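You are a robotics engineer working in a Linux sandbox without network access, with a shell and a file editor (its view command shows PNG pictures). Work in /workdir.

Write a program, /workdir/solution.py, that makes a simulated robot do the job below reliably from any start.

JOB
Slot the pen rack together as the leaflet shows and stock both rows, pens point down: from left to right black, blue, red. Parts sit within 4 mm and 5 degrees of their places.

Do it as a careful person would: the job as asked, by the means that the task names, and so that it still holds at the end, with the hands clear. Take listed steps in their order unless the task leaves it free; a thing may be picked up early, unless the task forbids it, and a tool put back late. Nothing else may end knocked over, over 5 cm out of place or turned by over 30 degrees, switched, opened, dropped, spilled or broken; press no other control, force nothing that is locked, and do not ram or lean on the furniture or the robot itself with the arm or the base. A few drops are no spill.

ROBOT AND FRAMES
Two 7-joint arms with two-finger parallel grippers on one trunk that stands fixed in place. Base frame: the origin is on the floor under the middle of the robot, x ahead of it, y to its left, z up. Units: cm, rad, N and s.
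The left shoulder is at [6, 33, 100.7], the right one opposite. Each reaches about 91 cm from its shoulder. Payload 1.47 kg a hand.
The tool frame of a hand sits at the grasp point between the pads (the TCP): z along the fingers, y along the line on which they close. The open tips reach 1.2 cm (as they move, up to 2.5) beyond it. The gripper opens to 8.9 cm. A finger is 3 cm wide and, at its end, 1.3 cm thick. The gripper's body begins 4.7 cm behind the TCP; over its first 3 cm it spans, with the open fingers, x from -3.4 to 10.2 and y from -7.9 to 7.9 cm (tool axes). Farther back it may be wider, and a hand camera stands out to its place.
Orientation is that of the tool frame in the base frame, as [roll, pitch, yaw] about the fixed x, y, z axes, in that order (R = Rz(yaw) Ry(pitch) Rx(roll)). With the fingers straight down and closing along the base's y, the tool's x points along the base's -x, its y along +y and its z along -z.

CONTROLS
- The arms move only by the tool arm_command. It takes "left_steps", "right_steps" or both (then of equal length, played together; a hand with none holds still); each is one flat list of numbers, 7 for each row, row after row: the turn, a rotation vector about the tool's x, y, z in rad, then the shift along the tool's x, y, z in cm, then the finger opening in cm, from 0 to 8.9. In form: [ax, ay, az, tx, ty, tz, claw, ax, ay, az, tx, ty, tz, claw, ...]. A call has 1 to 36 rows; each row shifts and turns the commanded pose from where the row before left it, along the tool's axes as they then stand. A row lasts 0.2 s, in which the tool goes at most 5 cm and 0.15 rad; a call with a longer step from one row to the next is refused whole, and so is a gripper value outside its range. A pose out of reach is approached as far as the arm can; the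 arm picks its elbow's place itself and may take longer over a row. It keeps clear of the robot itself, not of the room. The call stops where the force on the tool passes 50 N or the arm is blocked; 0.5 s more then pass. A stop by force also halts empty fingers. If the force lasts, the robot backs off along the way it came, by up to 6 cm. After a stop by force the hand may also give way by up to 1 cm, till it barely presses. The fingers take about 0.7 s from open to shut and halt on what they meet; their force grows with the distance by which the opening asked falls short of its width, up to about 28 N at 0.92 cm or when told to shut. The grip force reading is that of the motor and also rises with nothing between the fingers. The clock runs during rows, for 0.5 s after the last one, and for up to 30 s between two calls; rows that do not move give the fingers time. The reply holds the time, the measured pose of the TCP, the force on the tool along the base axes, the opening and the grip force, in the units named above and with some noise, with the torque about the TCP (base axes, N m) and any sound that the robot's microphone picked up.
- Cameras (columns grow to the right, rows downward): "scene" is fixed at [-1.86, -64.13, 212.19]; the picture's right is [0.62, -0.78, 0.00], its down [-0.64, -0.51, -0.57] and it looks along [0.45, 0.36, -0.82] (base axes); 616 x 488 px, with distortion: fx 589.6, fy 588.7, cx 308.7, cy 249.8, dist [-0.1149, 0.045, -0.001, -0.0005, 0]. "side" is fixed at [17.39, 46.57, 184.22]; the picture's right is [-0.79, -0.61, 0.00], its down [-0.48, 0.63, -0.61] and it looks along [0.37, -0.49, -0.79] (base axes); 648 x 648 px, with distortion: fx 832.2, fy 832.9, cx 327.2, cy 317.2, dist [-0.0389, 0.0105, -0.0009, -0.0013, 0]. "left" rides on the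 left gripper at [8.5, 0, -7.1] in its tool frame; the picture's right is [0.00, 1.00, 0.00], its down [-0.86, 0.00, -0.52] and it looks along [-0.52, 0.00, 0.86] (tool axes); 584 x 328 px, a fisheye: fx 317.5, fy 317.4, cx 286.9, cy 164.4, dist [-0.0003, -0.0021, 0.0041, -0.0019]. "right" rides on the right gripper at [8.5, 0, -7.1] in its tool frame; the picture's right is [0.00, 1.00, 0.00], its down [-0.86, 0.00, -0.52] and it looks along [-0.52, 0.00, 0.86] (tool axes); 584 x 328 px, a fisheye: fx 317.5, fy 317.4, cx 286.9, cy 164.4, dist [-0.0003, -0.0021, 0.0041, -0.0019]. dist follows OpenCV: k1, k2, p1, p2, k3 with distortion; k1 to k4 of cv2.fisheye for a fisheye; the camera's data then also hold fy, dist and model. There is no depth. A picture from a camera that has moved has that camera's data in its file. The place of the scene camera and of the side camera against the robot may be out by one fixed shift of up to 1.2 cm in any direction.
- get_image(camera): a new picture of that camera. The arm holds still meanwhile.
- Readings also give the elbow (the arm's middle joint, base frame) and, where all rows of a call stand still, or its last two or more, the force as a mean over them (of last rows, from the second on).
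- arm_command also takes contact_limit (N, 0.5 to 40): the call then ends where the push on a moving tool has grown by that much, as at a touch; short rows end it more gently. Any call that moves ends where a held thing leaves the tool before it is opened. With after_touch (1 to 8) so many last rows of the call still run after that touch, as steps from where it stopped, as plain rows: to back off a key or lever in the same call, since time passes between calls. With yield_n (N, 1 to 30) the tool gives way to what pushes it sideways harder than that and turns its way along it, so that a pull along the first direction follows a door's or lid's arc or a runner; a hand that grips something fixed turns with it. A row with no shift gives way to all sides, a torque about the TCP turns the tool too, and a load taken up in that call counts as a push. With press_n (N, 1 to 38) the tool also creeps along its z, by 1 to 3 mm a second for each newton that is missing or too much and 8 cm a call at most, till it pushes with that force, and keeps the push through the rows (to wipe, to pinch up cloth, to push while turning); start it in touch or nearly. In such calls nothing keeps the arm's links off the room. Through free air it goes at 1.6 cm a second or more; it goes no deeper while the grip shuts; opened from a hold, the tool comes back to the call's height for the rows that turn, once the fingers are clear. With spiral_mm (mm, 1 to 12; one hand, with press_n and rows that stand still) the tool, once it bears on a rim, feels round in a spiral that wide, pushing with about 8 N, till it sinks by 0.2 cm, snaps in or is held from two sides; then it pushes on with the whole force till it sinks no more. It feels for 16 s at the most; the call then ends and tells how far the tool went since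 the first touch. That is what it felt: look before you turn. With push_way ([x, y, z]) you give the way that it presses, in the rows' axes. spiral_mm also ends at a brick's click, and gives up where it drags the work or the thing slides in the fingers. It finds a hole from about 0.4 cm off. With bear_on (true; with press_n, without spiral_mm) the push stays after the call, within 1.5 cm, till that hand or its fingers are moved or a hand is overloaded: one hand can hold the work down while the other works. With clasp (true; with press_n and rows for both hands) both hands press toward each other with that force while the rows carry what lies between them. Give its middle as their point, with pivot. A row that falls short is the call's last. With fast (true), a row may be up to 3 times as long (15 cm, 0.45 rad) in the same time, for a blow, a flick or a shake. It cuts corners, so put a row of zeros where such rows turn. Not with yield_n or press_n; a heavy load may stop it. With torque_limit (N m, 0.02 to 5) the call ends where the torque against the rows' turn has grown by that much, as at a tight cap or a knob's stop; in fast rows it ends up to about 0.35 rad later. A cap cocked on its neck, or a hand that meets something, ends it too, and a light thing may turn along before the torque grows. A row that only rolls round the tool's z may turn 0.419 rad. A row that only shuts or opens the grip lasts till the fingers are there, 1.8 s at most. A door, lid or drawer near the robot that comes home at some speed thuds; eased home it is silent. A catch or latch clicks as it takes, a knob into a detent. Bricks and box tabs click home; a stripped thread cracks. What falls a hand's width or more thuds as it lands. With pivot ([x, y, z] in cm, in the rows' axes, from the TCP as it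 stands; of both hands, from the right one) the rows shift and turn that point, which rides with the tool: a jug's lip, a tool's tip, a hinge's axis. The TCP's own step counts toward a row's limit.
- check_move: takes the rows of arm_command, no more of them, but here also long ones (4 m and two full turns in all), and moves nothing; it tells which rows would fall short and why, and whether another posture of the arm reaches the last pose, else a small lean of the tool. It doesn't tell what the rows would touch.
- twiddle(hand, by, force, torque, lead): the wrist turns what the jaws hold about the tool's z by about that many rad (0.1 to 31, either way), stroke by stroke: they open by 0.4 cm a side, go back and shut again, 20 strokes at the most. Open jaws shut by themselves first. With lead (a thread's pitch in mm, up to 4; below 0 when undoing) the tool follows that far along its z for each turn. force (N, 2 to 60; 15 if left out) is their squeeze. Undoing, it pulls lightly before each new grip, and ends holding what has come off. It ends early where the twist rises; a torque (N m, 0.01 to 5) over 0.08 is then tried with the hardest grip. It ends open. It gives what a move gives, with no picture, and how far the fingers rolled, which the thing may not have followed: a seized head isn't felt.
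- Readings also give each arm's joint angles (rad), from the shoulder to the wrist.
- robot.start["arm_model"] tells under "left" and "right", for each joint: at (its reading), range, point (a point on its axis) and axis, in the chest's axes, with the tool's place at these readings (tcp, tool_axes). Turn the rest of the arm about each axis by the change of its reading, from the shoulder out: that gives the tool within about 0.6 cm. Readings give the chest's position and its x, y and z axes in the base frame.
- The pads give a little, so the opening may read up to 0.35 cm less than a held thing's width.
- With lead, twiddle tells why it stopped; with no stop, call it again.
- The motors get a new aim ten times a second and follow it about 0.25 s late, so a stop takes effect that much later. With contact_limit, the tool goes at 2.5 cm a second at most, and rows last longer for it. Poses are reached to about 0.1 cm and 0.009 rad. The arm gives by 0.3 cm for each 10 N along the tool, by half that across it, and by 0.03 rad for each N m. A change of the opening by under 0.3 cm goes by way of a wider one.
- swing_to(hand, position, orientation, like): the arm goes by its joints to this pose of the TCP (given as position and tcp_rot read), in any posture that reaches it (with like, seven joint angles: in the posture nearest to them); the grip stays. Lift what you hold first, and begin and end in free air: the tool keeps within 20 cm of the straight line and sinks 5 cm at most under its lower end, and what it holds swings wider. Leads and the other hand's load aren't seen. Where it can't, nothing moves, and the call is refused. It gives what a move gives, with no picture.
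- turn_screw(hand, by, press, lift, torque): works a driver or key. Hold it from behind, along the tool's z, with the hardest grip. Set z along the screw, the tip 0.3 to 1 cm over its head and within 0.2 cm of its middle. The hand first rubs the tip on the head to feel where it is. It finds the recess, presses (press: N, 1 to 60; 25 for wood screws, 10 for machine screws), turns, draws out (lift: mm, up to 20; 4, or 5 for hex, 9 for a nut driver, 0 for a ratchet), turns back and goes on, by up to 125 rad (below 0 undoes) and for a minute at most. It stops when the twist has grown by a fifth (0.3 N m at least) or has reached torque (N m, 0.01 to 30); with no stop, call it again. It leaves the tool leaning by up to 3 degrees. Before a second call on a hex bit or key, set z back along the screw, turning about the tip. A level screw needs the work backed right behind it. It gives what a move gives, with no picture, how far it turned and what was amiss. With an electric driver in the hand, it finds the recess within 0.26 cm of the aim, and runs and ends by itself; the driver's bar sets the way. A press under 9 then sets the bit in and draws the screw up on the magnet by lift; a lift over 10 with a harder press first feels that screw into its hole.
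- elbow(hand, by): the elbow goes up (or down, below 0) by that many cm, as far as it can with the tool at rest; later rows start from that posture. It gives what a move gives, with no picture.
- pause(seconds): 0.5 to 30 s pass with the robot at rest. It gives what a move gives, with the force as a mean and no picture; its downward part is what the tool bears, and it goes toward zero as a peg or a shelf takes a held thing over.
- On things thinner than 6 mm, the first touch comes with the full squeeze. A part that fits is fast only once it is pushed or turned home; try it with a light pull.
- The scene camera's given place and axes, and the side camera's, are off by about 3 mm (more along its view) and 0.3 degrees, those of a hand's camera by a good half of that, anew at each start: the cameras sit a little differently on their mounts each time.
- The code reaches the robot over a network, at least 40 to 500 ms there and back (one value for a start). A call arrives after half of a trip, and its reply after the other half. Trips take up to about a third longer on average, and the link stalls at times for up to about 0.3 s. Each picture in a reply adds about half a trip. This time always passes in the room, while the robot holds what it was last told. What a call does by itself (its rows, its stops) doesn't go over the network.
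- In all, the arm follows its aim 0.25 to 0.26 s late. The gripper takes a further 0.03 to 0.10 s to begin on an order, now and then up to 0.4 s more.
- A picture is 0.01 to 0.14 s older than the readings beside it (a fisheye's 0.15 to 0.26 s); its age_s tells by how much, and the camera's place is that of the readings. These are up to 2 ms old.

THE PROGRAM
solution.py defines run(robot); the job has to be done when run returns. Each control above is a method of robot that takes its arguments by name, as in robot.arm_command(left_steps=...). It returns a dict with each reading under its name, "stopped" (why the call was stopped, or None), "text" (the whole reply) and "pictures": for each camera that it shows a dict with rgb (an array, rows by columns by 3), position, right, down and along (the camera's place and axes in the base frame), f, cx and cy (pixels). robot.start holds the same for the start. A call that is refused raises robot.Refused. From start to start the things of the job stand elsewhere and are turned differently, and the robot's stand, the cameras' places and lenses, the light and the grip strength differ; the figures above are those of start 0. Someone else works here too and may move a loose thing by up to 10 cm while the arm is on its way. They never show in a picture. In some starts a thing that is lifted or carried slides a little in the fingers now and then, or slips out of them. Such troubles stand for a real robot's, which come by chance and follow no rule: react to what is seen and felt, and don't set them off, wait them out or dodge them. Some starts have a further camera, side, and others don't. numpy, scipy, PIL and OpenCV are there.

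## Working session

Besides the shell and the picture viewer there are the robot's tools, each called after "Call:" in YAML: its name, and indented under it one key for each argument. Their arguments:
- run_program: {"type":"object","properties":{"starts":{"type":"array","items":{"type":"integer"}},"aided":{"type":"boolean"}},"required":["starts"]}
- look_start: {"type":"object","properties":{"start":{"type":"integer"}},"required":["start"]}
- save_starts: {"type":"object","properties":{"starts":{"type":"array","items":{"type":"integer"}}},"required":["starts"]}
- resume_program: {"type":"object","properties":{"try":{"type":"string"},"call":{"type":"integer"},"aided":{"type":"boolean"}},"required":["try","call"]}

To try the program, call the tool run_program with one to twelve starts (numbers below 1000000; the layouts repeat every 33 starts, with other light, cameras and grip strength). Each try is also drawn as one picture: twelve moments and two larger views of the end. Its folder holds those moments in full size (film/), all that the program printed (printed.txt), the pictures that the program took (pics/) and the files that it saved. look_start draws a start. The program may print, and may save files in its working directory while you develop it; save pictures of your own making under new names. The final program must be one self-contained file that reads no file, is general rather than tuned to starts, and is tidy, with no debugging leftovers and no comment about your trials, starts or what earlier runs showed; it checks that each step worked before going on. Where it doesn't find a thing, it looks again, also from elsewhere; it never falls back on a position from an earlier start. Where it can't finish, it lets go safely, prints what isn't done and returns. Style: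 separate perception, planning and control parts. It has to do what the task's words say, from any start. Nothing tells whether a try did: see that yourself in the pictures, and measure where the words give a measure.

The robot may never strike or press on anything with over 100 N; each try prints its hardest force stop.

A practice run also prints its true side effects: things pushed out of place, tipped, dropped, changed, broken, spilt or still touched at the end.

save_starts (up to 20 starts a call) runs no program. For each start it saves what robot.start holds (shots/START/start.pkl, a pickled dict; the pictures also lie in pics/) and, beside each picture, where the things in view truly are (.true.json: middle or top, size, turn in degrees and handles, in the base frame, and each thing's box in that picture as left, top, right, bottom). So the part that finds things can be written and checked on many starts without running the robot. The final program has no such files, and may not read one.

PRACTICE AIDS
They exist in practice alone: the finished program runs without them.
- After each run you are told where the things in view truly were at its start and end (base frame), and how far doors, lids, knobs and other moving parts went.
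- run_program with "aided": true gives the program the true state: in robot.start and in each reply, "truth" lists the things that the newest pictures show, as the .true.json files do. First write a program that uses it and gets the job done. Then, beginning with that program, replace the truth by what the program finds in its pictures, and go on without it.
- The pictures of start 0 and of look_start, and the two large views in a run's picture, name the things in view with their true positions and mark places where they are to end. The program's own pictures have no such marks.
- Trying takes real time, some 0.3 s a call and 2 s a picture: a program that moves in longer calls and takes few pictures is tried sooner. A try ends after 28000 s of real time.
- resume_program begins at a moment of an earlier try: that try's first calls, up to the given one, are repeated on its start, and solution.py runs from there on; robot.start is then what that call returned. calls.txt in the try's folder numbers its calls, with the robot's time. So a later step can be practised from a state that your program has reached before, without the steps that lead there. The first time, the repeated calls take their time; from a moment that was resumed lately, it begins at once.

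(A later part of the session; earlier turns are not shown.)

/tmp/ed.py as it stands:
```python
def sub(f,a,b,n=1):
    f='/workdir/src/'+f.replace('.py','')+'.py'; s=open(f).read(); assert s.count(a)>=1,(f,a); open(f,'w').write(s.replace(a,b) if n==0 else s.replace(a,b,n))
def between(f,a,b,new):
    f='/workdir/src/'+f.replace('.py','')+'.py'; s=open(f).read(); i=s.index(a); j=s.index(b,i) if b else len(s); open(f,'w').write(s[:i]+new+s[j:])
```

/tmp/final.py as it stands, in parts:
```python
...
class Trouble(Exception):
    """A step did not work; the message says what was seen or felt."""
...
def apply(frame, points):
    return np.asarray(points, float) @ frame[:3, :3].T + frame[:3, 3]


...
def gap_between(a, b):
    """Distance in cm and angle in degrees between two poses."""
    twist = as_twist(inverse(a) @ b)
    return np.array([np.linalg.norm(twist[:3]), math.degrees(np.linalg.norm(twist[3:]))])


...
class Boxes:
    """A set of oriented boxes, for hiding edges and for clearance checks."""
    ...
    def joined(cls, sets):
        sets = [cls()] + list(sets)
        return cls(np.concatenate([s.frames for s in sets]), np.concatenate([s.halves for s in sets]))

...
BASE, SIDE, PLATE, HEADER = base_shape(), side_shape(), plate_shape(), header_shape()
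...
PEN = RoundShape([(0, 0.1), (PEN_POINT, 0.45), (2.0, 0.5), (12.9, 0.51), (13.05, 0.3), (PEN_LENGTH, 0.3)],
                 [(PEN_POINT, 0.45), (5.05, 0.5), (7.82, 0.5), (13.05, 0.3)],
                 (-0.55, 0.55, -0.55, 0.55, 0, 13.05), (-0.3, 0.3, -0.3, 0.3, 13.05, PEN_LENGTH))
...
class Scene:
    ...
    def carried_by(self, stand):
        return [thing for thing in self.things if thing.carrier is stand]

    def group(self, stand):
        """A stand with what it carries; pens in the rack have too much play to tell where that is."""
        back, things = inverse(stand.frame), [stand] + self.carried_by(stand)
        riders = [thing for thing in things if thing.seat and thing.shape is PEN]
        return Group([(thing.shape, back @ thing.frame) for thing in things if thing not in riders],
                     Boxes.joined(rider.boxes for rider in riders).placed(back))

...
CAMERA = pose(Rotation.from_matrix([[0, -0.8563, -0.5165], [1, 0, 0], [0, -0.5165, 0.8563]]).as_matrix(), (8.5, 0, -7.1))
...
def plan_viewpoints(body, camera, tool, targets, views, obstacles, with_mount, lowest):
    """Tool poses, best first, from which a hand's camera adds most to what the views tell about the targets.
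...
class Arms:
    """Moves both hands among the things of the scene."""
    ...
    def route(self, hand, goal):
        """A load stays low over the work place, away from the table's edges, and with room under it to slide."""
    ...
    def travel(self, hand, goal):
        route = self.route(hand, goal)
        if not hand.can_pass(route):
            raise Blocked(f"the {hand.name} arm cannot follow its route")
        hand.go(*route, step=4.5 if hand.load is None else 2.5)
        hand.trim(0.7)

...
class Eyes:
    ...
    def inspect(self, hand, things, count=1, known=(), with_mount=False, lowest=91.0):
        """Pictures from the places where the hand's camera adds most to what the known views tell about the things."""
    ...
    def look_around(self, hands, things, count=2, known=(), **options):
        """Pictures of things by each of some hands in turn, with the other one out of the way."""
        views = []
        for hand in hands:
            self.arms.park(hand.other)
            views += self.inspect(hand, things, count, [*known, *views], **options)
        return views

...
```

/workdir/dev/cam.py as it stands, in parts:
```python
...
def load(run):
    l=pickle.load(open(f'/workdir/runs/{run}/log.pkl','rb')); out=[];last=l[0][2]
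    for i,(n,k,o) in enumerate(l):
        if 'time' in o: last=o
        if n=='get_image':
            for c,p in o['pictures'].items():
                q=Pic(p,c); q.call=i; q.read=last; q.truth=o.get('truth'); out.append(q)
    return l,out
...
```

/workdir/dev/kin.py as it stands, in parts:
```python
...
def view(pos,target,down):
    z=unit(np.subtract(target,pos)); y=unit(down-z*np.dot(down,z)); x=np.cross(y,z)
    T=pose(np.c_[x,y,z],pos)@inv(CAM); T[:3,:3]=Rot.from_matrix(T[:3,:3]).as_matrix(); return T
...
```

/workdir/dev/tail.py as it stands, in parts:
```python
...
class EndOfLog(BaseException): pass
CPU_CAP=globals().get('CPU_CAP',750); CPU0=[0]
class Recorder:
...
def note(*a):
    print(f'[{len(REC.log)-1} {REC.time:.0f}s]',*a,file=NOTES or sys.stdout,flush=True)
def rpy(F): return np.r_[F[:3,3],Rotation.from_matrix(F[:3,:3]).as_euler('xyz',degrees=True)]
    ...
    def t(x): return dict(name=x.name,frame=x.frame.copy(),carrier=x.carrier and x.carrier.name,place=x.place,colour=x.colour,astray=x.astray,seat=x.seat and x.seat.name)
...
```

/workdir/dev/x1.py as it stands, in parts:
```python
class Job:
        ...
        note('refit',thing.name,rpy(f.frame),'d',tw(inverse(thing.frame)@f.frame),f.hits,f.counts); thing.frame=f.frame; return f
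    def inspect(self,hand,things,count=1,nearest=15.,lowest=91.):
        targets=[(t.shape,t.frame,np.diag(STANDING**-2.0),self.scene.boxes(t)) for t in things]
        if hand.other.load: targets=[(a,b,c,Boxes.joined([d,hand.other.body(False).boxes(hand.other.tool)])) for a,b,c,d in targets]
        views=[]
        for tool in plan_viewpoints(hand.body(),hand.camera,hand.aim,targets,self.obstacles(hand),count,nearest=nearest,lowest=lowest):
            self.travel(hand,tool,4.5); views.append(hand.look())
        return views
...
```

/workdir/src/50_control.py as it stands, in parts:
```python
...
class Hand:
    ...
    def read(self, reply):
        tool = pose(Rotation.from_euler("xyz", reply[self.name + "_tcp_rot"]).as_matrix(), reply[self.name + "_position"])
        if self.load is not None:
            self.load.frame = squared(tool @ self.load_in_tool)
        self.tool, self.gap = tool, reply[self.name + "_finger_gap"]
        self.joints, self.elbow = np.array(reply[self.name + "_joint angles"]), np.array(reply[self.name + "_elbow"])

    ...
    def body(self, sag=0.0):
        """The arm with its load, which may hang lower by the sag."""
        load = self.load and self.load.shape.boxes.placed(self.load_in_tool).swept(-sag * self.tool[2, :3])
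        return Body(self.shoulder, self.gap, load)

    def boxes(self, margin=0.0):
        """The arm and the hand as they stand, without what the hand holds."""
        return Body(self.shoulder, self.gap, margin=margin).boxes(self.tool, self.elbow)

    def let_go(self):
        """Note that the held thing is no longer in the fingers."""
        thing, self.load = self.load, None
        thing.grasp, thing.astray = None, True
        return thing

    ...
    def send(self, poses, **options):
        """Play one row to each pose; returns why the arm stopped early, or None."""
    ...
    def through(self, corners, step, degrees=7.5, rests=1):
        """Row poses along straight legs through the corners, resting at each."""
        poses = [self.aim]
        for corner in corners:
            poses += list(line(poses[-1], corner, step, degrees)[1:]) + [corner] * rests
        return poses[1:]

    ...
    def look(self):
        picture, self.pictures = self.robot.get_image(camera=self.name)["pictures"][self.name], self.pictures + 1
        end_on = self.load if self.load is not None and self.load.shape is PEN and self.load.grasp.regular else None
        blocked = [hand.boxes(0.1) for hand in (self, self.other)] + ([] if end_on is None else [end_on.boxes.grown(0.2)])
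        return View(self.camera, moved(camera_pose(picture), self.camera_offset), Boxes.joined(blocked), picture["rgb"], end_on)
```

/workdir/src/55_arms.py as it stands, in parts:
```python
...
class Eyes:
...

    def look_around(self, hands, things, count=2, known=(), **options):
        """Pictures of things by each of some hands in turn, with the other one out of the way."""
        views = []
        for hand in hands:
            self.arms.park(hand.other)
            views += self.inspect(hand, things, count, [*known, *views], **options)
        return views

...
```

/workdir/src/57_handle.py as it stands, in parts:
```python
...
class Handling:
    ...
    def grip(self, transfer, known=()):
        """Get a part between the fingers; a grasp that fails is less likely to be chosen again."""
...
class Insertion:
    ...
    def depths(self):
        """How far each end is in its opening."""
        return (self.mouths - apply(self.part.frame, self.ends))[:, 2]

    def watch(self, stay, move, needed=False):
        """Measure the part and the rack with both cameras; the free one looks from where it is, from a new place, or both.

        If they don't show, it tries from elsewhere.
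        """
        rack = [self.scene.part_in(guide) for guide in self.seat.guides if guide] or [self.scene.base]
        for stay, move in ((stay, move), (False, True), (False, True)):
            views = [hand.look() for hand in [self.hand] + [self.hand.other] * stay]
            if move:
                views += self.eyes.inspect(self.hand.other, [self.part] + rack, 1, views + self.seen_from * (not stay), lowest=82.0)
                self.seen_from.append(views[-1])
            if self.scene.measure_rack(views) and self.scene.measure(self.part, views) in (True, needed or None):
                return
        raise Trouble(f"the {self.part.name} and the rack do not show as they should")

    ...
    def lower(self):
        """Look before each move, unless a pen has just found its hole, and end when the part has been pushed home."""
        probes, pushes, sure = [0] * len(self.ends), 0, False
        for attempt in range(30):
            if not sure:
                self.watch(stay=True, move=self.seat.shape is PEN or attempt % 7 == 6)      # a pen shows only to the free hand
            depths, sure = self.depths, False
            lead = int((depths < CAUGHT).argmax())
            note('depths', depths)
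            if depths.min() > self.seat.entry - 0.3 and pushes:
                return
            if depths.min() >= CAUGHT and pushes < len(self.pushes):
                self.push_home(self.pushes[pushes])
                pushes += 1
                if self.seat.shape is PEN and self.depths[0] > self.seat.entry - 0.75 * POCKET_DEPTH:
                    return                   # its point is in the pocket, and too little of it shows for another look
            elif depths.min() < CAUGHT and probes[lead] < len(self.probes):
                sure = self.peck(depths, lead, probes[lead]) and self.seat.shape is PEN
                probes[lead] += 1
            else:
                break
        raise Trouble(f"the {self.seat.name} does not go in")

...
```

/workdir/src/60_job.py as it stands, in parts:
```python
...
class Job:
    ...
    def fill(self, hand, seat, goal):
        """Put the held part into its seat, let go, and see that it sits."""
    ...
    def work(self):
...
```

```bash
cd /workdir; cat > dev/truthat.py <<'E'
"""truthat.py RUN a b names: truths at the pictures between two calls"""
import sys,pickle,numpy as np
L=pickle.load(open(f'/workdir/runs/{sys.argv[1]}/log.pkl','rb')); a,b=map(int,sys.argv[2:4]); names=sys.argv[4].split(',')
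last=''
for i in range(a,b+1):
    n,k,o=L[i]
    if not o.get('pictures'): continue
    s=' | '.join(f"{t['name'][:4]} {np.round(t['centre'],2).tolist()} y{t['yaw']} t{t.get('tilt')}" for t in sorted(o['truth'],key=lambda t:(t['name'],round(t['centre'][1]))) if any(x in t['name'] for x in names))
    if s!=last: print(i,s)
    last=s
E
python3 dev/truthat.py 032_start30 246 336 header,side,hole | cut -c1-260; awk -F'[][ ]' '$2>=249 && $2<=272' runs/032_start30/notes.txt | grep -E "measure (side|hole|base)|arm_c" | cut -c1-190
```

```text
246 head [66.0, 2.0, 96.8] y-90.0 t1 | hole [57.0, 2.1, 80.2] y-90.0 t0 | hole [62.6, 1.9, 83.6] y-90.0 t0 | side [60.9, -4.6, 80.8] y-90.0 t0 | side [61.0, 8.6, 80.8] y-90.0 t0
248 head [66.0, 2.1, 94.5] y-90.0 t1 | hole [57.0, 2.1, 80.2] y-90.0 t0 | hole [62.6, 1.9, 83.6] y-90.0 t0 | side [60.9, -4.6, 80.8] y-90.0 t0 | side [61.0, 8.6, 80.8] y-90.0 t0
255 head [65.9, 2.3, 90.8] y-90.0 t4 | hole [56.9, 2.0, 80.2] y-90.0 t0 | hole [62.6, 1.9, 83.6] y-90.0 t0 | side [60.9, -4.6, 80.8] y-90.0 t0 | side [60.9, 8.6, 80.8] y-90.0 t0
256 head [66.0, 2.3, 90.8] y-90.0 t4 | hole [56.9, 2.0, 80.2] y-90.0 t0 | hole [62.6, 1.9, 83.6] y-90.0 t0 | side [60.9, -4.6, 80.8] y-90.0 t0 | side [60.9, 8.6, 80.8] y-90.0 t0
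259 head [65.9, 2.3, 91.0] y-91.0 t3 | hole [56.9, 2.1, 80.3] y-90.0 t0 | hole [62.5, 2.0, 83.7] y-90.0 t0 | side [60.9, -4.6, 80.8] y-90.0 t0 | side [60.8, 8.6, 80.9] y-90.0 t1
263 head [66.0, 2.4, 90.9] y-90.0 t2 | hole [56.9, 2.2, 80.3] y-90.0 t1 | hole [62.5, 2.2, 83.7] y-89.0 t1 | side [60.9, -4.5, 80.8] y-90.0 t1 | side [60.8, 8.7, 80.9] y-90.0 t1
264 head [65.9, 2.4, 90.9] y-90.0 t2 | hole [56.9, 2.1, 80.3] y-90.0 t1 | hole [62.5, 2.1, 83.7] y-89.0 t1 | side [60.9, -4.5, 80.8] y-90.0 t1 | side [60.8, 8.7, 80.9] y-90.0 t1
267 head [65.9, 2.4, 91.0] y-90.0 t2 | hole [56.9, 2.1, 80.3] y-90.0 t1 | hole [62.5, 2.1, 83.7] y-89.0 t1 | side [60.9, -4.5, 80.8] y-90.0 t1 | side [60.8, 8.7, 80.9] y-90.0 t1
271 head [65.8, 2.3, 91.1] y-90.0 t2 | hole [56.9, 2.1, 80.3] y-89.0 t1 | hole [62.4, 2.1, 83.8] y-89.0 t2 | side [60.9, -4.5, 80.8] y-90.0 t1 | side [60.8, 8.7, 81.0] y-90.0 t2
275 head [65.7, 2.6, 91.5] y-89.0 t3 | hole [56.9, 2.2, 80.3] y-90.0 t0 | hole [62.5, 2.2, 83.7] y-90.0 t0 | side [60.9, -4.4, 80.8] y-90.0 t1 | side [60.9, 8.8, 80.8] y-90.0 t2
279 head [65.7, 2.6, 91.5] y-89.0 t3 | hole [56.9, 2.2, 80.3] y-90.0 t0 | hole [62.5, 2.2, 83.7] y-90.0 t0 | side [60.9, -4.4, 80.8] y-90.0 t2 | side [60.9, 8.8, 80.8] y-90.0 t2
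282 head [65.9, 2.7, 91.4] y-90.0 t3 | hole [56.9, 2.0, 80.2] y-90.0 t0 | hole [62.5, 2.0, 83.6] y-90.0 t0 | side [60.9, -4.6, 80.8] y-90.0 t0 | side [60.9, 8.6, 80.8] y-90.0 t0
286 head [66.0, 2.1, 91.4] y-90.0 t3 | hole [56.9, 2.1, 80.2] y-90.0 t0 | hole [62.5, 2.0, 83.6] y-90.0 t0 | side [60.9, -4.6, 80.8] y-90.0 t0 | side [60.9, 8.6, 80.8] y-90.0 t0
290 head [66.1, 1.0, 91.3] y-90.0 t2 | hole [57.0, 2.0, 80.2] y-90.0 t0 | hole [62.6, 2.0, 83.6] y-90.0 t0 | side [61.0, -4.6, 80.8] y-90.0 t0 | side [60.9, 8.6, 80.8] y-90.0 t0
294 head [66.1, 0.8, 91.2] y-90.0 t1 | hole [57.0, 2.0, 80.2] y-90.0 t0 | hole [62.6, 2.0, 83.6] y-90.0 t0 | side [61.0, -4.6, 80.8] y-90.0 t0 | side [60.9, 8.6, 80.8] y-90.0 t0
298 head [66.1, 0.7, 91.1] y-90.0 t1 | hole [57.0, 2.0, 80.3] y-90.0 t0 | hole [62.6, 1.9, 83.6] y-90.0 t0 | side [61.0, -4.6, 80.8] y-90.0 t0 | side [60.9, 8.6, 80.8] y-90.0 t0
302 head [66.1, 0.6, 91.3] y-90.0 t2 | hole [57.1, 2.1, 80.3] y-90.0 t0 | hole [62.7, 2.0, 83.7] y-90.0 t0 | side [61.0, -4.6, 80.8] y-90.0 t0 | side [61.0, 8.7, 80.8] y-90.0 t0
303 head [66.1, 0.6, 91.3] y-90.0 t2 | hole [57.1, 2.1, 80.3] y-90.0 t0 | hole [62.7, 2.0, 83.6] y-90.0 t0 | side [61.0, -4.6, 80.8] y-90.0 t0 | side [61.0, 8.6, 80.8] y-90.0 t0
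306 head [66.1, 0.8, 91.3] y-90.0 t3 | hole [57.1, 2.2, 80.3] y-90.0 t1 | hole [62.7, 2.3, 83.7] y-90.0 t0 | side [61.0, -4.4, 80.8] y-90.0 t2 | side [61.0, 8.8, 80.9] y-90.0 t2
307 head [66.1, 0.8, 91.3] y-90.0 t3 | hole [57.1, 2.2, 80.3] y-90.0 t1 | hole [62.7, 2.2, 83.7] y-90.0 t0 | side [61.0, -4.4, 80.8] y-90.0 t2 | side [61.0, 8.8, 80.9] y-90.0 t2
310 head [66.1, 0.8, 91.4] y-91.0 t4 | hole [57.1, 2.2, 80.3] y-90.0 t1 | hole [62.7, 2.3, 83.7] y-90.0 t1 | side [61.0, -4.4, 80.8] y-90.0 t2 | side [61.1, 8.8, 80.9] y-90.0 t2
317 head [66.1, 2.6, 91.2] y-91.0 t1 | hole [57.1, 2.3, 80.3] y-91.0 t1 | hole [62.7, 2.5, 83.7] y-91.0 t0 | side [60.9, -4.3, 80.8] y-90.0 t4 | side [61.0, 9.0, 80.8] y-90.0 t4
321 head [66.1, 3.0, 91.3] y-90.0 t2 | hole [57.0, 2.3, 80.3] y-90.0 t0 | hole [62.6, 2.5, 83.7] y-90.0 t0 | side [60.9, -4.3, 80.8] y-90.0 t4 | side [61.0, 8.9, 80.8] y-90.0 t4
325 head [66.0, 2.8, 90.8] y-90.0 t4 | hole [57.0, 2.3, 80.3] y-90.0 t0 | hole [62.6, 2.4, 83.7] y-90.0 t0 | side [60.9, -4.4, 80.8] y-90.0 t3 | side [60.9, 8.9, 80.8] y-90.0 t3
329 head [66.0, 2.4, 90.5] y-90.0 t1 | hole [57.0, 2.2, 80.3] y-90.0 t0 | hole [62.6, 2.4, 83.7] y-90.0 t0 | side [60.9, -4.4, 80.8] y-90.0 t2 | side [60.9, 8.8, 80.8] y-90.0 t2
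330 head [66.0, 2.4, 90.4] y-90.0 t1 | hole [57.0, 2.2, 80.3] y-90.0 t0 | hole [62.6, 2.3, 83.7] y-90.0 t0 | side [60.9, -4.4, 80.8] y-90.0 t2 | side [60.9, 8.8, 80.8] y-90.0 t2
333 head [66.0, 2.0, 89.0] y-90.0 t1 | hole [57.0, 2.0, 80.2] y-90.0 t0 | hole [62.6, 2.0, 83.6] y-90.0 t0 | side [60.9, -4.6, 80.8] y-90.0 t0 | side [60.9, 8.6, 80.8] y-90.0 t0
[249 452s] measure base [61.03  1.91 74.01 -0.02 -0.01 -0.23] d [ 0.03  0.03 -0.   -0.01 -0.02  0.08] 895 1102 0.81
[249 452s] measure hole plate [57.01  1.98 80.33  0.02  0.39 -0.2 ] d [-0.05  0.    0.04  0.    0.17 -0.06] 294 322 0.9
[249 452s] measure hole plate [62.62  1.93 83.75 -0.11 -0.2  -0.67] d [-0.07 -0.    0.04 -0.02 -0.01 -0.13] 306 343 0.88
[249 452s] measure side panel [61.02  8.46 74.65 -0.31 -0.03 -0.34] d [-0.03 -0.01  0.03 -0.11 -0.04 -0.04] 92 130 0.68
[249 452s] measure side panel [60.9  -4.71 74.69 -0.6  -0.15 -0.65] d [-0.05  0.    0.03 -0.19 -0.11 -0.04] 93 122 0.73
[253 467s] l arm_c {'contact_limit': 2.0} [66.02  2.42 94.57] F [ 0.4  0.2 -1.4] gap 0.48 
[254 469s] l arm_c {'contact_limit': 2.0} [66.02  2.43 94.07] F [ 1.2  0.4 -1. ] gap 0.48 
[256 469s] measure base [60.97  1.9  74.05 -0.02  0.05 -0.24] d [-0.07 -0.01  0.03  0.    0.06 -0.01] 815 1033 0.79
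[256 469s] measure hole plate [56.96  2.03 80.33 -0.08  0.39  0.13] d [ 0.01  0.05 -0.03 -0.11 -0.06  0.35] 272 324 0.83
[256 469s] measure hole plate [62.58  1.94 83.75 -0.05 -0.3  -0.16] d [ 0.01  0.02 -0.03  0.06 -0.16  0.52] 230 294 0.77
[256 469s] measure side panel [60.96  8.47 74.72 -0.08  0.04 -0.32] d [-0.    0.02  0.03  0.22  0.01  0.03] 81 108 0.72
[256 469s] measure side panel [60.87 -4.69 74.69 -0.51 -0.15 -0.67] d [ 0.03  0.03 -0.03  0.09 -0.05 -0.01] 79 98 0.77
[258 476s] l arm_c {'contact_limit': 2.0} [65.95  2.3  94.21] F [ 1.1 -0.9  0.1] gap 0.48 stopped in row 7 (left hand): the force on the tool changed by as much as was asked; the commanded p
[260 476s] measure base [60.96  1.9  74.05 -0.02  0.06 -0.25] d [-0.01  0.    0.   -0.    0.01 -0.01] 844 1033 0.81
[260 476s] measure hole plate [56.93  2.   80.35  0.01 -0.13  0.28] d [-0.02 -0.04  0.01  0.09 -0.52  0.16] 274 323 0.84
[260 476s] measure hole plate [62.53  1.95 83.79  0.18 -0.48  0.22] d [-0.04  0.    0.03  0.24 -0.19  0.4 ] 244 288 0.83
[260 476s] measure side panel [60.89  8.45 74.73 -0.44 -0.11 -0.39] d [-0.06 -0.02  0.   -0.35 -0.15 -0.05] 81 106 0.73
[260 476s] measure side panel [60.89 -4.71 74.69 -0.66  0.06 -0.53] d [ 0.03 -0.02 -0.01 -0.15  0.2   0.15] 76 98 0.74
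[262 483s] l arm_c {'contact_limit': 2.0} [66.    2.34 94.25] F [0.  0.6 1. ] gap 0.48 stopped in row 6 (left hand): the force on the tool changed by as much as was asked; the commanded pose
[264 483s] measure base [61.03  1.9  74.01 -0.01 -0.01 -0.2 ] d [ 0.08 -0.01 -0.04  0.01 -0.07  0.05] 710 1004 0.7
[264 483s] measure hole plate [57.02  2.11 80.28  0.12 -0.53  0.56] d [ 0.02  0.12 -0.03  0.1  -0.34  0.22] 276 328 0.83
[264 483s] measure hole plate [62.58  2.12 83.76  0.29 -0.7   0.75] d [-0.01  0.19  0.    0.1  -0.15  0.48] 215 265 0.8
[264 483s] measure side panel [60.98  8.48 74.68 -1.49 -0.22 -0.25] d [ 0.02  0.03 -0.01 -1.06 -0.04  0.09] 76 106 0.68
[264 483s] measure side panel [60.97 -4.74 74.64 -1.82 -0.03 -0.45] d [ 0.   -0.03 -0.   -1.17 -0.03  0.02] 70 101 0.66
[266 490s] l arm_c {'contact_limit': 2.0} [65.99  2.31 94.22] F [ 2.6 -0.6 -1. ] gap 0.48 stopped in row 5 (left hand): the force on the tool changed by as much as was asked; the commanded p
[268 490s] measure base [60.95  1.91 74.05 -0.02  0.07 -0.24] d [-0.09  0.01  0.04 -0.01  0.08 -0.04] 826 1055 0.78
[268 490s] measure hole plate [56.9   2.07 80.36  0.03 -0.5   0.38] d [-0.04 -0.05  0.04 -0.08 -0.04 -0.13] 271 324 0.82
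[268 490s] measure hole plate [62.46  2.08 83.81  0.18 -0.78  0.47] d [-0.05 -0.06  0.01 -0.09 -0.16 -0.24] 259 301 0.85
[268 490s] measure side panel [60.89  8.47 74.71 -1.25 -0.1  -0.17] d [-0.01 -0.02 -0.01  0.25  0.03  0.13] 77 104 0.71
[268 490s] measure side panel [60.88 -4.68 74.69 -1.42 -0.04 -0.36] d [-0.01  0.05  0.01  0.42 -0.09  0.14] 76 104 0.7
[270 497s] l arm_c {'contact_limit': 2.0} [65.91  2.27 94.33] F [ 0.6 -0.5  0.3] gap 0.48 stopped in row 5 (left hand): the force on the tool changed by as much as was asked; the commanded p
[272 497s] measure base [60.96  1.91 74.04 -0.03  0.06 -0.28] d [ 0.01 -0.   -0.01 -0.01 -0.01 -0.03] 818 1025 0.79
[272 497s] measure hole plate [56.88  2.06 80.39  0.03 -1.31  0.62] d [-0.03 -0.01  0.04  0.01 -0.81  0.27] 266 327 0.8
[272 497s] measure hole plate [62.41  2.07 83.87  0.58 -1.14  0.93] d [-0.06 -0.01  0.07  0.41 -0.35  0.5 ] 245 288 0.84
[272 497s] measure side panel [60.84  8.46 74.69 -1.22 -0.2  -0.15] d [-0.06 -0.01 -0.    0.03 -0.09  0.05] 75 101 0.71
[272 497s] measure side panel [60.9  -4.7  74.68 -1.26  0.09 -0.52] d [ 0.01 -0.01 -0.    0.17  0.14 -0.13] 72 98 0.7
```

```bash
cd /workdir; cat > dev/misfits.py <<'E'
"""misfits.py RUNGLOB: measurements that were far from the truth"""
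import sys,glob,re,pickle,numpy as np,gc,collections
from scipy.spatial.transform import Rotation
np.set_printoptions(precision=2,suppress=True,linewidth=200)
K={'header':('header panel',6.25),'side panel':('side panel',6.2),'hole plate':('hole plate',0),'pen':('click pen',7.1)}
tot=collections.Counter(); bad=collections.Counter()
for d in sorted(sum((glob.glob('/workdir/runs/'+g) for g in sys.argv[1:]),[])):
    try: N=open(d+'/notes.txt').read().split('\n'); L=pickle.load(open(d+'/log.pkl','rb'))
    except Exception: continue
    for l in N:
        m=re.match(r'\[(\d+) \d+s\] measure ([a-z ]+) \[([^\]]*)\] d \[([^\]]*)\] (\d+) (\d+) ([\d.]+)$',l.strip())
        if not m or m.group(2) not in K or float(m.group(7))<.45: continue
        i=int(m.group(1)); name,h=K[m.group(2)]; p=np.array(m.group(3).split(),float); dd=np.array(m.group(4).split(),float)
        if not L[i][2].get('pictures'): continue
        T=[t for t in L[i][2]['truth'] if t['name']==name]
        if not T: continue
        c=p[:3]+Rotation.from_euler('xyz',p[3:],degrees=True).apply([0,0,h]); e=min((c-t['centre'] for t in T),key=np.linalg.norm)
        if np.linalg.norm(e)>2.5: continue
        tot[name]+=1
        if np.linalg.norm(e)>.42: bad[name]+=1; print(d[-8:],i,name,p[:3],'err',e,'d',dd,*m.groups()[4:])
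    del L; gc.collect()
print(tot,bad)
E
python3 dev/misfits.py '032*' '030*'; grep -n "def fit_slid" -A14 src/*.py | cut -d- -f3-
```

```text
_start81 70 side panel [58.16 21.56 81.13] err [ 0.12 -0.28  0.42] d [-0.64 -0.03  0.45 -0.03  3.67 -0.17] 76 79 0.9
_start81 434 click pen [57.37 -1.45 74.57] err [ 0.02 -0.11 -0.43] d [ 0.37  0.19 -0.37  1.37  1.24  0.12] 48 86 0.53
_start30 287 header panel [66.02  2.88 84.55] err [ 0.01  1.14 -0.61] d [-0.06  0.93 -0.38 -0.02 -0.11 -0.21] 116 152 0.74
_start30 291 header panel [66.05  1.99 84.32] err [-0.    1.23 -0.73] d [-0.02 -0.02 -0.14 -0.16  0.12  0.06] 114 158 0.7
_start30 295 header panel [66.07  1.93 84.11] err [ 0.01  1.17 -0.84] d [-0.01 -0.   -0.15 -0.43  0.23  0.04] 99 159 0.6
_start30 299 header panel [66.08  1.21 83.83] err [ 0.01  0.88 -1.03] d [-0.03 -0.65 -0.16 -3.11  0.04  0.01] 126 205 0.6
_start30 303 header panel [66.15  1.47 84.21] err [ 0.01  0.88 -0.84] d [-0.01  0.04  0.18  1.65  0.06  0.09] 103 166 0.6
_start39 192 side panel [68.04 29.71 81.19] err [0.06 0.06 2.09] d [-0.2  -0.2   0.42 -0.87  1.12 -0.09] 84 96 0.83
_start41 70 side panel [67.56 24.82 80.52] err [ 0.06 -0.31 -0.28] d [ 0.14 -0.02 -0.36  0.16 -2.29 -0.27] 68 79 0.81
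_start41 351 side panel [60.98 -4.66 74.17] err [-0.06 -0.19 -0.43] d [-0.01 -0.05 -0.41  0.62 -0.51 -0.82] 181 285 0.62
_start48 69 side panel [58.23 21.71 81.09] err [ 0.18 -0.22  0.38] d [-0.71  0.04  0.44  0.38  3.46  0.06] 82 83 0.93
_start54 284 header panel [71.05 -3.05 84.83] err [ 0.04 -0.07 -0.53] d [-0.01  0.01 -0.22  0.07  0.11 -0.03] 166 204 0.79
_start54 288 header panel [71.09 -3.15 84.32] err [ 0.09 -0.16 -0.53] d [ 0.   -0.11  0.   -0.65 -0.21  0.04] 143 182 0.76
Counter({'side panel': 1303, 'hole plate': 1055, 'click pen': 478, 'header panel': 151}) Counter({'header panel': 7, 'side panel': 5, 'click pen': 1})
src/35_find.py:113:def fit_slid(fit, shape, guess, views, spread, others, pinch):
    """A poor fit of a held thing, or a clearly better one for the thing slid down or swivelled between the pads."""
    down, wider = -unit(pinch[2, :3] * [1, 0, 1]), spread * [3, 2, 3, 2, 2, 2]
    starts = [np.concatenate([far * down, angle * Y]) for far in np.arange(0, 3.6, 0.7) for angle in (0, 0.14, -0.14, 0.3, -0.3)]
    best = best_of(Fit(shape, guess, views, wider, others, pinch, reaches=(9, 5, 3, 2), start=start) for start in starts)
    return best if best.evidence > fit.evidence + 5 + 0.08 * fit.count else fit


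def print_faces_front(header, views, others):
    """Whether the blue band shows on the front of the header (1), on its back (-1) or is not seen (0)."""
    votes = 0.0
    for side in (-1, 1):
        band = apply(header, [(side * 0.3, y, z) for y in np.arange(-7.5, 7.6, 0.5) for z in (10.0, 10.6, 11.2)])
        for view in views:
            seen = view.sees(band, Boxes.joined([others, HEADER.boxes.placed(header)]))
```

```bash
cd /workdir; cat dev/smoke.py; cat dev/rp.py; cat dev/pics.py; python3 dev/pics.py 032_start30 282 283 286 287
```

```text
"""smoke.py RUN CALL: current sources against an old log, as far as the calls agree"""
import os,sys,glob
src=''.join(open(f).read().rstrip('\n')+'\n\n\n' for f in sorted(glob.glob('/workdir/src/*.py'))); os.environ['DUMP']='/tmp'
s=src+f"REPLAY=('/workdir/runs/{sys.argv[1]}/log.pkl',{sys.argv[2]})\n"+open('/workdir/dev/tail.py').read()
G={'__name__':'x'}; exec(compile(s,'s','exec'),G); G['run'](None,G['REPLAY'])
"""rp(run,call): replay a try with its own solution.py; returns its globals (G['JOB'] is the job)."""
import os
def rp(run,call):
    s=open(f'/workdir/runs/{run}/solution.py').read(); os.environ['DUMP']='/tmp'
    s=s[:s.index("REPLAY=()")]+f"REPLAY=('/workdir/runs/{run}/log.pkl',{call})\n"+open('/workdir/dev/tail.py').read()
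    G={'__name__':'x'}; exec(compile(s,'s','exec'),G); G['NOTES']=open(os.devnull,'w'); ji=G['Job'].__init__
    def init(j,r): G['JOB']=j; ji(j,r)
    G['Job'].__init__=init; G['run'](None,G['REPLAY']); return G
"""pics.py RUN CALL...: the pictures of these calls (or the next ones) on one sheet v/a.png"""
import pickle,cv2,numpy as np,sys
l=pickle.load(open(f'/workdir/runs/{sys.argv[1]}/log.pkl','rb')); ims=[]
for c in map(int,sys.argv[2:]):
    while l[c][0]!='get_image': c+=1
    im=np.ascontiguousarray(list(l[c][2]['pictures'].values())[0]['rgb'][...,::-1]); im=cv2.resize(im,(584,328)); cv2.putText(im,f'{c} {l[c][1]["camera"]}',(4,16),0,.55,(0,255,255),2); ims.append(im)
n=3 if len(ims)>4 else 2
ims+=[0*ims[0]]*(-len(ims)%n)
cv2.imwrite('/workdir/v/a.png',np.vstack([np.hstack(ims[i:i+n]) for i in range(0,len(ims),n)]))
```

View /workdir/v/a.png

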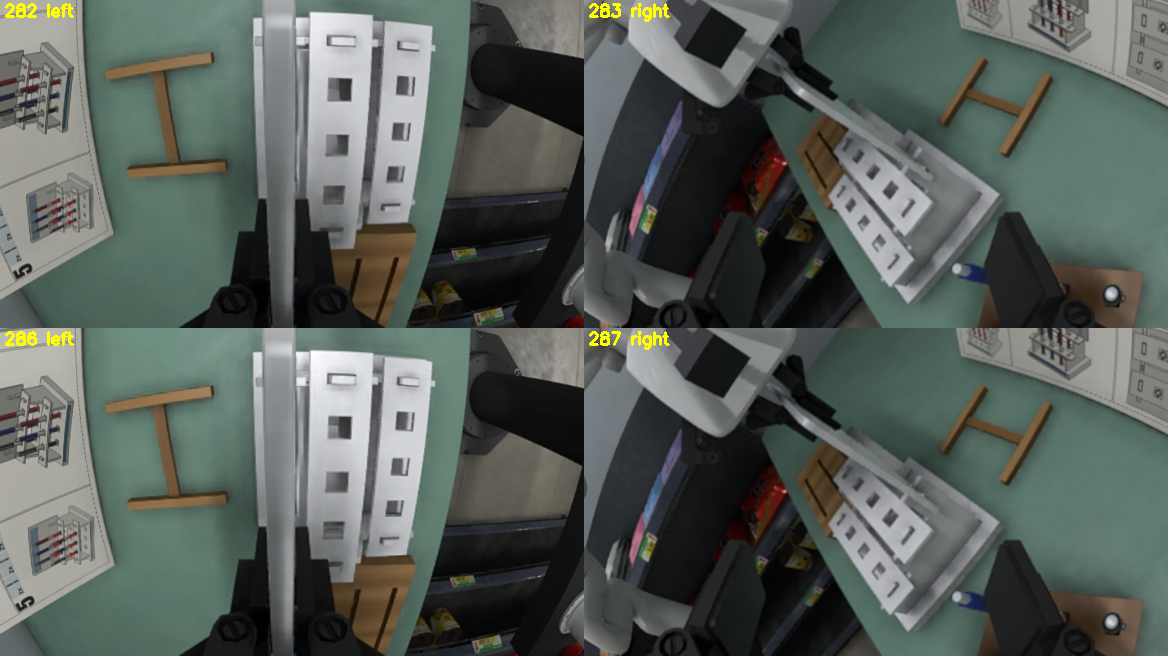

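```bash
cd /workdir; cat > /tmp/e5.py <<'E'
exec(open('/tmp/ed.py').read())
sub('57_handle','''                views += self.eyes.inspect(self.hand.other, [self.part] + rack, 1, views + self.seen_from * (not stay), lowest=82.0)
''','''                views += self.eyes.inspect(self.hand.other, [self.part] + rack, 1, views, lowest=82.0, unlike=self.seen_from[-3:])
''')
sub('57_handle','''self.watch(stay=True, move=self.seat.shape is PEN or attempt % 7 == 6)      # a pen shows only to the free hand''',
'''self.watch(stay=pen or attempt % 7 < 6, move=pen or attempt % 7 == 6)      # a pen shows only to the free hand''')
sub('57_handle','probes, pushes, sure = [0] * len(self.ends), 0, False','probes, pushes, sure, pen = [0] * len(self.ends), 0, False, self.seat.shape is PEN')
sub('57_handle','if self.seat.shape is PEN and self.depths[0]','if pen and self.depths[0]')
sub('57_handle','probes[lead]) and self.seat.shape is PEN','probes[lead]) and pen')
between('55_arms','    def inspect(','    def look_around(','''    def inspect(self, hand, things, count=1, known=(), with_mount=False, lowest=91.0, unlike=()):
        """Pictures from where the hand's camera adds most to what the known views tell about the things, away from some other views."""
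        targets, views = {thing: Boxes.joined([self.scene.boxes(thing), hand.other.boxes()]) for thing in things}, []
        for _ in range(count):
            obstacles = self.arms.obstacles(hand)
            options = plan_viewpoints(hand.body(), hand.camera, hand.aim, targets, [*known, *views], obstacles, with_mount, lowest)
            for option in [tool for tool in options if all(gap_between(tool @ CAMERA, view.pose)[0] > 8.0 for view in unlike)][:12]:
                with contextlib.suppress(Blocked):
                    self.arms.travel(hand, option)
                    break
                note('blocked', rpy(option))
            views.append(hand.look())
        return views

''')
E
python3 /tmp/e5.py; grep -l "\] follow" runs/*/notes.txt | while read f; do echo $f $(grep -c "\] follow" $f) $(grep "\] follow" $f | head -1 | cut -c1-150); done | tail -12; grep -h TROUBLE runs/0[123]*/notes.txt | sed 's/.*TROUBLE //' | grep "not where" | sort | uniq -c
```

```text
runs/027_start72/notes.txt 1 [405 705s] follow panel holder (array([ 68.06, 29.25, 74. , -0. , 0. , -19.58]), np.int64(38), 130, np.float64(0.28))
      4 the base is not where it was
      4 the hole plate is not where it was
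      3 the panel holder is not where it was
      1 the pen block is not where it was
     15 the pen is not where it was
      9 the side panel is not where it was
```

```bash
cd /workdir; cat src/36_strays.py; cat dev/e_rescue.py
```

```text
# ======================================================================
# Perception: finding a part that has fallen, in whatever attitude
# ======================================================================

SEARCH_HEIGHT = 20.0
ASTRAY = np.array([0.3, 0.3, 0.3, 0.04, 0.04, 0.04])
SHOWS = {HEADER: ["white", "blue"], HOLDER: ["black"], PEN_BLOCK: ["black"]}      # the other things show only white
LYING = {SIDE: spin(X, 90), PLATE: np.eye(4), HEADER: spin(Y, 90), PEN: spin(Y, 90)}
LOOKALIKES = {SIDE: [spin(Z, 180)], PLATE: [shift(0, y) for y in COLUMN_Y if y], HEADER: [shift(0, 0, HEADER_HEIGHT) @ spin(X, 180)],
              PEN: [shift(0, 0, 12.87) @ spin(X, 180)]}                           # motions that leave much of a part's outline in place


def table_map(views, others):
    """Which cells of the plan grid lie on the table top."""
    green = cv2.morphologyEx((plan_maps(views, "table", TABLE_Z, others)[1] > 0.5).astype(np.uint8), cv2.MORPH_OPEN, np.ones((5, 5)))
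    return cv2.fillConvexPoly(0 * green, cv2.convexHull(cv2.findNonZero(green)), 1) > 0 if green.any() else green > 0


def cells_of(points):
    return np.rint((points - [WORK_AREA[0][0], WORK_AREA[1][0], TABLE_Z + CELL / 2]) / CELL).astype(int)


def look_up(array, points):
    """Values of a plan map or of a volume at points; outside it, those of its border."""
    return np.take(array, np.ravel_multi_index(np.moveaxis(cells_of(points), -1, 0)[:array.ndim], array.shape, mode="clip"))


def widen(mask, pixels):
    return cv2.dilate(mask.astype(np.float32), cv2.getStructuringElement(cv2.MORPH_ELLIPSE, (2 * pixels + 1,) * 2))


def marks_of(shape, colour):
    """Points of a part by what shows there: a colour or an edge."""
    if shape is PEN:
        return {colour: np.outer(np.r_[1.9:4.9:0.4, 8.2:12.9:0.4], Z), "white": np.outer([0.9, 5.5, 6.0, 6.5, 7.0, 7.4, 13.6], Z)}
    inner = apply(shape.boxes.frames[0], RANDOM.uniform(-13, 13, (6000, 3)) * (shape.boxes.halves[0] > SHEET))
    inner = inner[shape.boxes.holds(inner) & (np.linalg.norm(inner[:, None] - shape.points, axis=2).min(1) > 0.5)]
    if shape is PLATE:
        inner = inner[(abs(inner[:, 0]) > HOLE / 2) | (abs(inner[:, 1:2] - COLUMN_Y).min(1) > HOLE / 2)]
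    return {"white": inner[:50], "edge": RANDOM.permutation(shape.points)[:70]}


def news_in(view, things, table, kinds):
    """How far off the known things are in each pixel, and for each kind of mark an image that is
    1 where it shows unexplained, near 0 where it may belong to something else and -1 where it does not show."""
    eye, rays = view.pose[:3, 3], view.camera.rays() @ view.pose[:3, :3].T
    depth = (TABLE_Z - eye[2]) / np.minimum(rays[..., 2], -1e-3)
    strange = ~look_up(table, eye + depth[..., None] * rays)
    explained = {kind: strange.copy() for kind in kinds}
    for thing in [None] + things:
        distance = (view.blocked if thing is None else thing.boxes.grown(0.1)).distances(eye, rays)
        for kind in kinds:
            own = thing is None or thing.shape is LEAFLET or kind in (thing.colour, *SHOWS.get(thing.shape, ["white"]))
            explained[kind][distance < depth] = own
        depth = np.minimum(depth, distance)
    images = {}
    for kind in kinds:
        if kind == "edge":
            edges = cv2.Canny(np.clip(view.image, 0, 255).astype(np.uint8), 25, 50) * (widen(tinted(view.image, "white"), 2) > 0.5)
            edges[widen(explained[kind], 3) > 0] = 0
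            for thing in things:
                outline = Outline(view, thing.shape, thing.frame, Boxes.joined(other.boxes for other in things if other is not thing))
                for pixel, along in zip(outline.pixels, 4 * outline.tangent):
                    cv2.line(edges, np.rint(pixel - along).astype(int), np.rint(pixel + along).astype(int), 0, 4)
            pixels_off = np.minimum(cv2.distanceTransform((edges == 0).astype(np.uint8), cv2.DIST_L2, 3), 20.0)
            images[kind] = np.exp(-0.5 * (pixels_off / 3.0) ** 2)
        else:
            images[kind] = widen(tinted(view.image, kind), 1) * (2 - 0.85 * widen(explained[kind], 2)) - 1
    return depth, images


def clue_volumes(views, things, table, kinds):
    """For each kind of mark and each cell over the table, how much the views speak for such a mark there."""
    grid = np.stack([plan_grid(TABLE_Z + height) for height in np.arange(CELL / 2, SEARCH_HEIGHT, CELL)], 2).astype(np.float32)
    totals, count = {kind: np.zeros(grid.shape[:3], np.float32) for kind in kinds}, 1.0
    for view in views:
        depth, images = news_in(view, things, table, kinds)
        pixels = np.rint(view.project(grid)).astype(int)
        index = np.ravel_multi_index((pixels[..., 1], pixels[..., 0]), depth.shape, mode="clip")
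        seen = ((pixels >= 0) & (pixels < view.camera.size)).all(-1)
        seen &= np.linalg.norm(grid - view.pose[:3, 3], axis=-1) < np.take(depth, index) + 0.2
        count = count + seen
        for kind in kinds:
            totals[kind] += seen * np.take(images[kind], index)
    over = np.pad(np.repeat(widen(table, 8)[1:-1, 1:-1, None] > 0, grid.shape[2] - 1, 2), ((1, 1), (1, 1), (0, 1)))
    return grid, {kind: np.where(over, total / count, -1) for kind, total in totals.items()}


def likely_poses(marks, attitudes, origin, grid, volumes, count):
    """Poses at which a part's marks meet the clues: many random ones are shaken and thinned out in turn.

    Half of them start from the given attitudes, turned about the upright, and more of them start near the origin.
    """
    middle, weights = np.vstack(list(marks.values())).mean(0), sum(np.maximum(volume - 0.25, 0) ** 3 for volume in volumes.values())
    weights = weights / (12 + np.linalg.norm((grid - origin)[..., :2], axis=-1)) ** 2
    if not weights.any():
        return []
    soft = {kind: gaussian_filter(maximum_filter(volume, 2), 1.0) for kind, volume in volumes.items()}

    def scores(rotations, places, clues):
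        points = {kind: (own - middle) @ rotations.as_matrix().transpose(0, 2, 1) + places[:, None] for kind, own in marks.items()}
        return sum(np.where(at[..., 2] > TABLE_Z - 0.3, look_up(clues[kind], at), -1).mean(1) for kind, at in points.items())

    size, anchors = 30000, np.vstack(list(marks.values()))
    usual = (Rotation.from_rotvec(np.outer(RANDOM.uniform(0, 2 * math.pi, size // 2), Z))
             * Rotation.from_matrix(RANDOM.choice(attitudes, size // 2)[:, :3, :3]))
    rotations = Rotation.concatenate([usual, Rotation.from_quat(RANDOM.normal(size=(size // 2, 4)))])
    places = (grid.reshape(-1, 3)[RANDOM.choice(weights.size, size, p=weights.ravel() / weights.sum(dtype=float))]
              - rotations.apply(RANDOM.choice(anchors, size) - middle))
    for keep, stride, clues in ((4000, 1.5, soft), (1500, 1.0, soft), (600, 0.6, soft), (250, 0.4, volumes), (100, 0.2, volumes)):
        merit = scores(rotations, places, clues)
        best = np.argsort(-merit)[:keep]
        rotations, places, merit = rotations[best], places[best], merit[best]
        for _ in range(12 + 6000 // keep):
            steps = stride * RANDOM.normal(size=(keep, 6)) * (RANDOM.random((keep, 6)) < 0.5)
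            turned, shifted = rotations * Rotation.from_rotvec(steps[:, 3:] / 6), places + rotations.apply(steps[:, :3])
            trial = scores(turned, shifted, clues)
            better = trial > merit
            rotations = Rotation.from_quat(np.where(better[:, None], turned.as_quat(), rotations.as_quat()))
            places[better], merit[better] = shifted[better], trial[better]
    poses = []
    for index in np.argsort(-merit):
        frame = pose(rotations[index].as_matrix(), places[index]) @ shift(*-middle)
        if all(np.linalg.norm(apply(frame, anchors) - apply(other, anchors), axis=1).max() > 1.2 for other in poses):
            poses.append(frame)
    return poses[:count]


def pen_agreement(pen, colour, views, others):
    """How many more points along a pen show its colour where they should, and only there, than don't."""
    heights, total = np.r_[0.2:1.3:0.15, 2.0:4.8:0.6, 5.6:7.5:0.6, 8.3:11.4:0.6, 11.6:12.8:0.15], 0
    points, coloured = apply(pen, np.outer(heights, Z)), (heights > 7.8) | (abs(heights - 3.3) < 1.7)
    for view in views:
        seen = view.sees(points, others) & (np.linalg.norm(np.cross(unit(view.pose[:3, 3] - points), pen[:3, 2]), axis=1) > 0.4)
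        total += np.where(tinted(view.colours(view.project(points)[None])[0], colour) == coloured, 1, -1)[seen].sum()
    return total


def let_fall(shape, frame, others):
    """The pose at which a part stops if it falls straight down."""
    falls = np.array([moved(frame, -drop * Z) for drop in np.arange(0, max(0.1, shape.boxes.placed(frame).lowest - TABLE_Z), 0.1)])
    rooms = others.gaps(falls[:, None] @ shape.boxes.frames, shape.boxes.halves).min(1)
    return falls[np.cumprod(rooms > min(rooms[0], 0) - 0.05).sum() - 1]


def could_rest(shape, frame, points, others):
    """Whether a part with these points in it could be at a pose: borne by something, and not for the most part inside it."""
    boxes = shape.boxes.placed(frame)
    borne = boxes.lowest < TABLE_Z + REST_HEIGHT + 0.6 or others.gaps(boxes.frames, boxes.halves).min() < 0.6
    return borne and boxes.lowest > TABLE_Z - 0.6 and others.holds(apply(frame, points)).mean() < 0.5


def find_stray(shape, colour, views, things, table, last, hints):
    """The best fit of a part anywhere over the table, among the things that are known, or None.

    It was last known to be at one pose, and the hints are further poses to try.
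    """
    marks, others = marks_of(shape, colour), Boxes.joined(thing.boxes for thing in things)
    attitudes = [last, LYING[shape], spin(X, 180) @ LYING[shape]]
    guesses = likely_poses(marks, attitudes, apply(last, shape.middle), *clue_volumes(views, things, table, list(marks)), 8)
    if shape is PLATE:
        guesses += [fit.frame for fit in find_plates(views, others)[:2]]

    def best_fits(frames):
        fits = [Fit(shape, frame, views, 2 * ASTRAY, others, frame @ shift(*shape.middle), reaches=(8, 4, 2.5, 2)) for frame in frames]
        fits = [fit for fit in fits if could_rest(shape, fit.frame, marks[colour or "white"], others)
                and colour in (None, colour and pen_colour(fit.frame, views, others))]
        return sorted(fits, key=lambda fit: -fit.evidence - (pen_agreement(fit.frame, colour, views, others) if colour else 0))

    leading = best_fits(guesses + hints + [let_fall(shape, last, others)])[:2]
    return next(iter(best_fits([fit.frame @ motion for fit in leading for motion in [np.eye(4)] + LOOKALIKES[shape]])), None)


def facing_up(part, views, others):
    """The pose of a found part, with the header's print in front, a plate's z axis up and a pen's x axis up."""
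    frame = part.frame
    if part.shape is HEADER and print_faces_front(frame, views, others) < 0:
        return frame @ spin(Z, 180)
    if part.shape is PLATE and frame[2, 2] < 0:
        return frame @ spin(Y, 180)
    return frame @ spin(Z, heading(frame[2, :2])) if part.shape is PEN else frame



KINDS=[0,5,4,1,6,2,0,7,4,1,5,3]
def inject(J,hand,goal,seat,rnd):
    P=hand.through(J.arms.route(hand,J.arms.above(hand,hand.tool_for(moved(goal,seat.hover*Z)))),2.5)
    k=rnd.randrange(1,len(P)); w=hand.load.grasp.width
    hand.send(P[:k]); part=hand.let_go(); hand.opening=w+1.2; hand.send([P[k],P[k],P[k],P[k]])
    note('DROP',part.name,part.colour,k,len(P),rpy(part.frame),'lowest',round(part.boxes.lowest,1))
def main_run(robot):
    import random,re
    J=Job(robot); S=J.scene; seed=int(abs(robot.start['left_position'][0])*1000+abs(robot.start['right_position'][1])*77777); rnd=random.Random(seed)
    m=re.search(r'start(\d+)',os.getcwd()); note('cwd',os.getcwd())
    seat=SEATS[KINDS[(int(m.group(1)) if m else seed)%12]]; print('testing',seat.name)
    for h in J.arms.hands: J.arms.wake(h)
    drops=fails=0
    while fails<4:
        try:
            for h in J.arms.hands: J.arms.withdraw(h)
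            J.eyes.survey(fails>1)
            if J.arms.loaded is None:
                parts=S.loose(*seat.kind); odd=[p for p in parts if p.astray]
                if S.missing(*seat.kind): print('not found'); note('NOTFOUND'); break
                if drops>=2 and not odd: break
                tr=J.planner.any_transfer(odd or parts,[S.home(seat)],seat.hover)
                if tr.rating==-np.inf: print('no grasp',rpy(tr.part.frame)); note('NOGRASP'); break
                tr.hand.errand=seat; J.handling.pick(tr)
            for passes in range(5):
                hand=J.arms.loaded
                goal=best_goal(hand,[S.home(seat)],[0.],seat.hover,S.obstacles(hand.load)) if hand.load.grasp.regular else None
                if goal is not None: break
                J.handling.hand_over(hand,[S.home(seat)],seat.hover)
            else: print('passes'); break
            if drops:
                J.arms.park(hand.other); S.confirm(hand.load,[hand.look()]+J.eyes.inspect(hand.other,[hand.load],1,lowest=84)); print('recovered',passes,'passes',fails,'fails'); note('RECOVERED'); fails=0
            if drops>=2: break
            J.arms.park(hand.other); inject(J,hand,goal,seat,rnd); drops+=1
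        except Trouble as e: note('TROUBLE',e); print('T:',e); fails+=1
```

```bash
cd /workdir; cat > dev/e_drops.py <<'E'
CPU_CAP=1100
def main_run(robot):
    import random,os
    J=Job(robot); S=J.scene; rnd=random.Random(int(abs(robot.start['left_position'][0])*1000+abs(robot.start['right_position'][1])*77777)+SALT)
    travel=Arms.travel; state={'dropped_at':-1}; fill=Job.fill
    def dropping(arms,hand,goal):
        n=len(S.carried_by(S.base)) if hand.load is not None else 0
        if hand.load is not None and n>state['dropped_at'] and gap_between(hand.aim,goal)[0]>8 and hand.load.grasp.regular:
            state['dropped_at']=n
            if rnd.random()<CHANCE[n]:
                P=hand.through(arms.route(hand,goal),2.5); k=rnd.randrange(1,len(P)); w=hand.load.grasp.width
                hand.send(P[:k]); part=hand.let_go(); hand.opening=w+(0.8 if part.shape is not PLATE else 0.25); hand.send([P[k]]*4); hand.grip(0.0)
                note('DROP',part.name,part.colour,k,len(P),rpy(part.frame),'lowest',round(part.boxes.lowest,1))
                raise Trouble(f'DROP {part.name}')
        travel(arms,hand,goal)
    def filling(j,hand,seat,goal):
        fill(j,hand,seat,goal)
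        if len(S.carried_by(S.base))>=len(CHANCE): raise EndOfLog('all done')
    Arms.travel=dropping; Job.fill=filling
    J.work()
E
echo "SALT=1; CHANCE=[1,1,1,1,1]" > /tmp/cfg.py; sed -i 's/^CPU_CAP=globals/CPU_CAP=globals/' dev/tail.py; python3 dev/build.py /tmp/cfg.py dev/e_drops.py; python3 -c "import solution"; OMP_NUM_THREADS=1 timeout 500 python3 dev/smoke.py 032_start30 300 | tail -3; rm -f runs/030*/log.pkl; df -h /workdir | tail -1
```

```text
[274 504s] peck 0 1 [-0.09  0.17  0.02 -0.11  0.16  0.73] [ 0.1  0.1 -0.2]
ENDOFLOG replay differs at 276: get_image ['camera'] vs check_move ['right_steps']
[275 504s] cpu 121 rss 285
/dev/vda        252G  5.2G   77G   7% /
```

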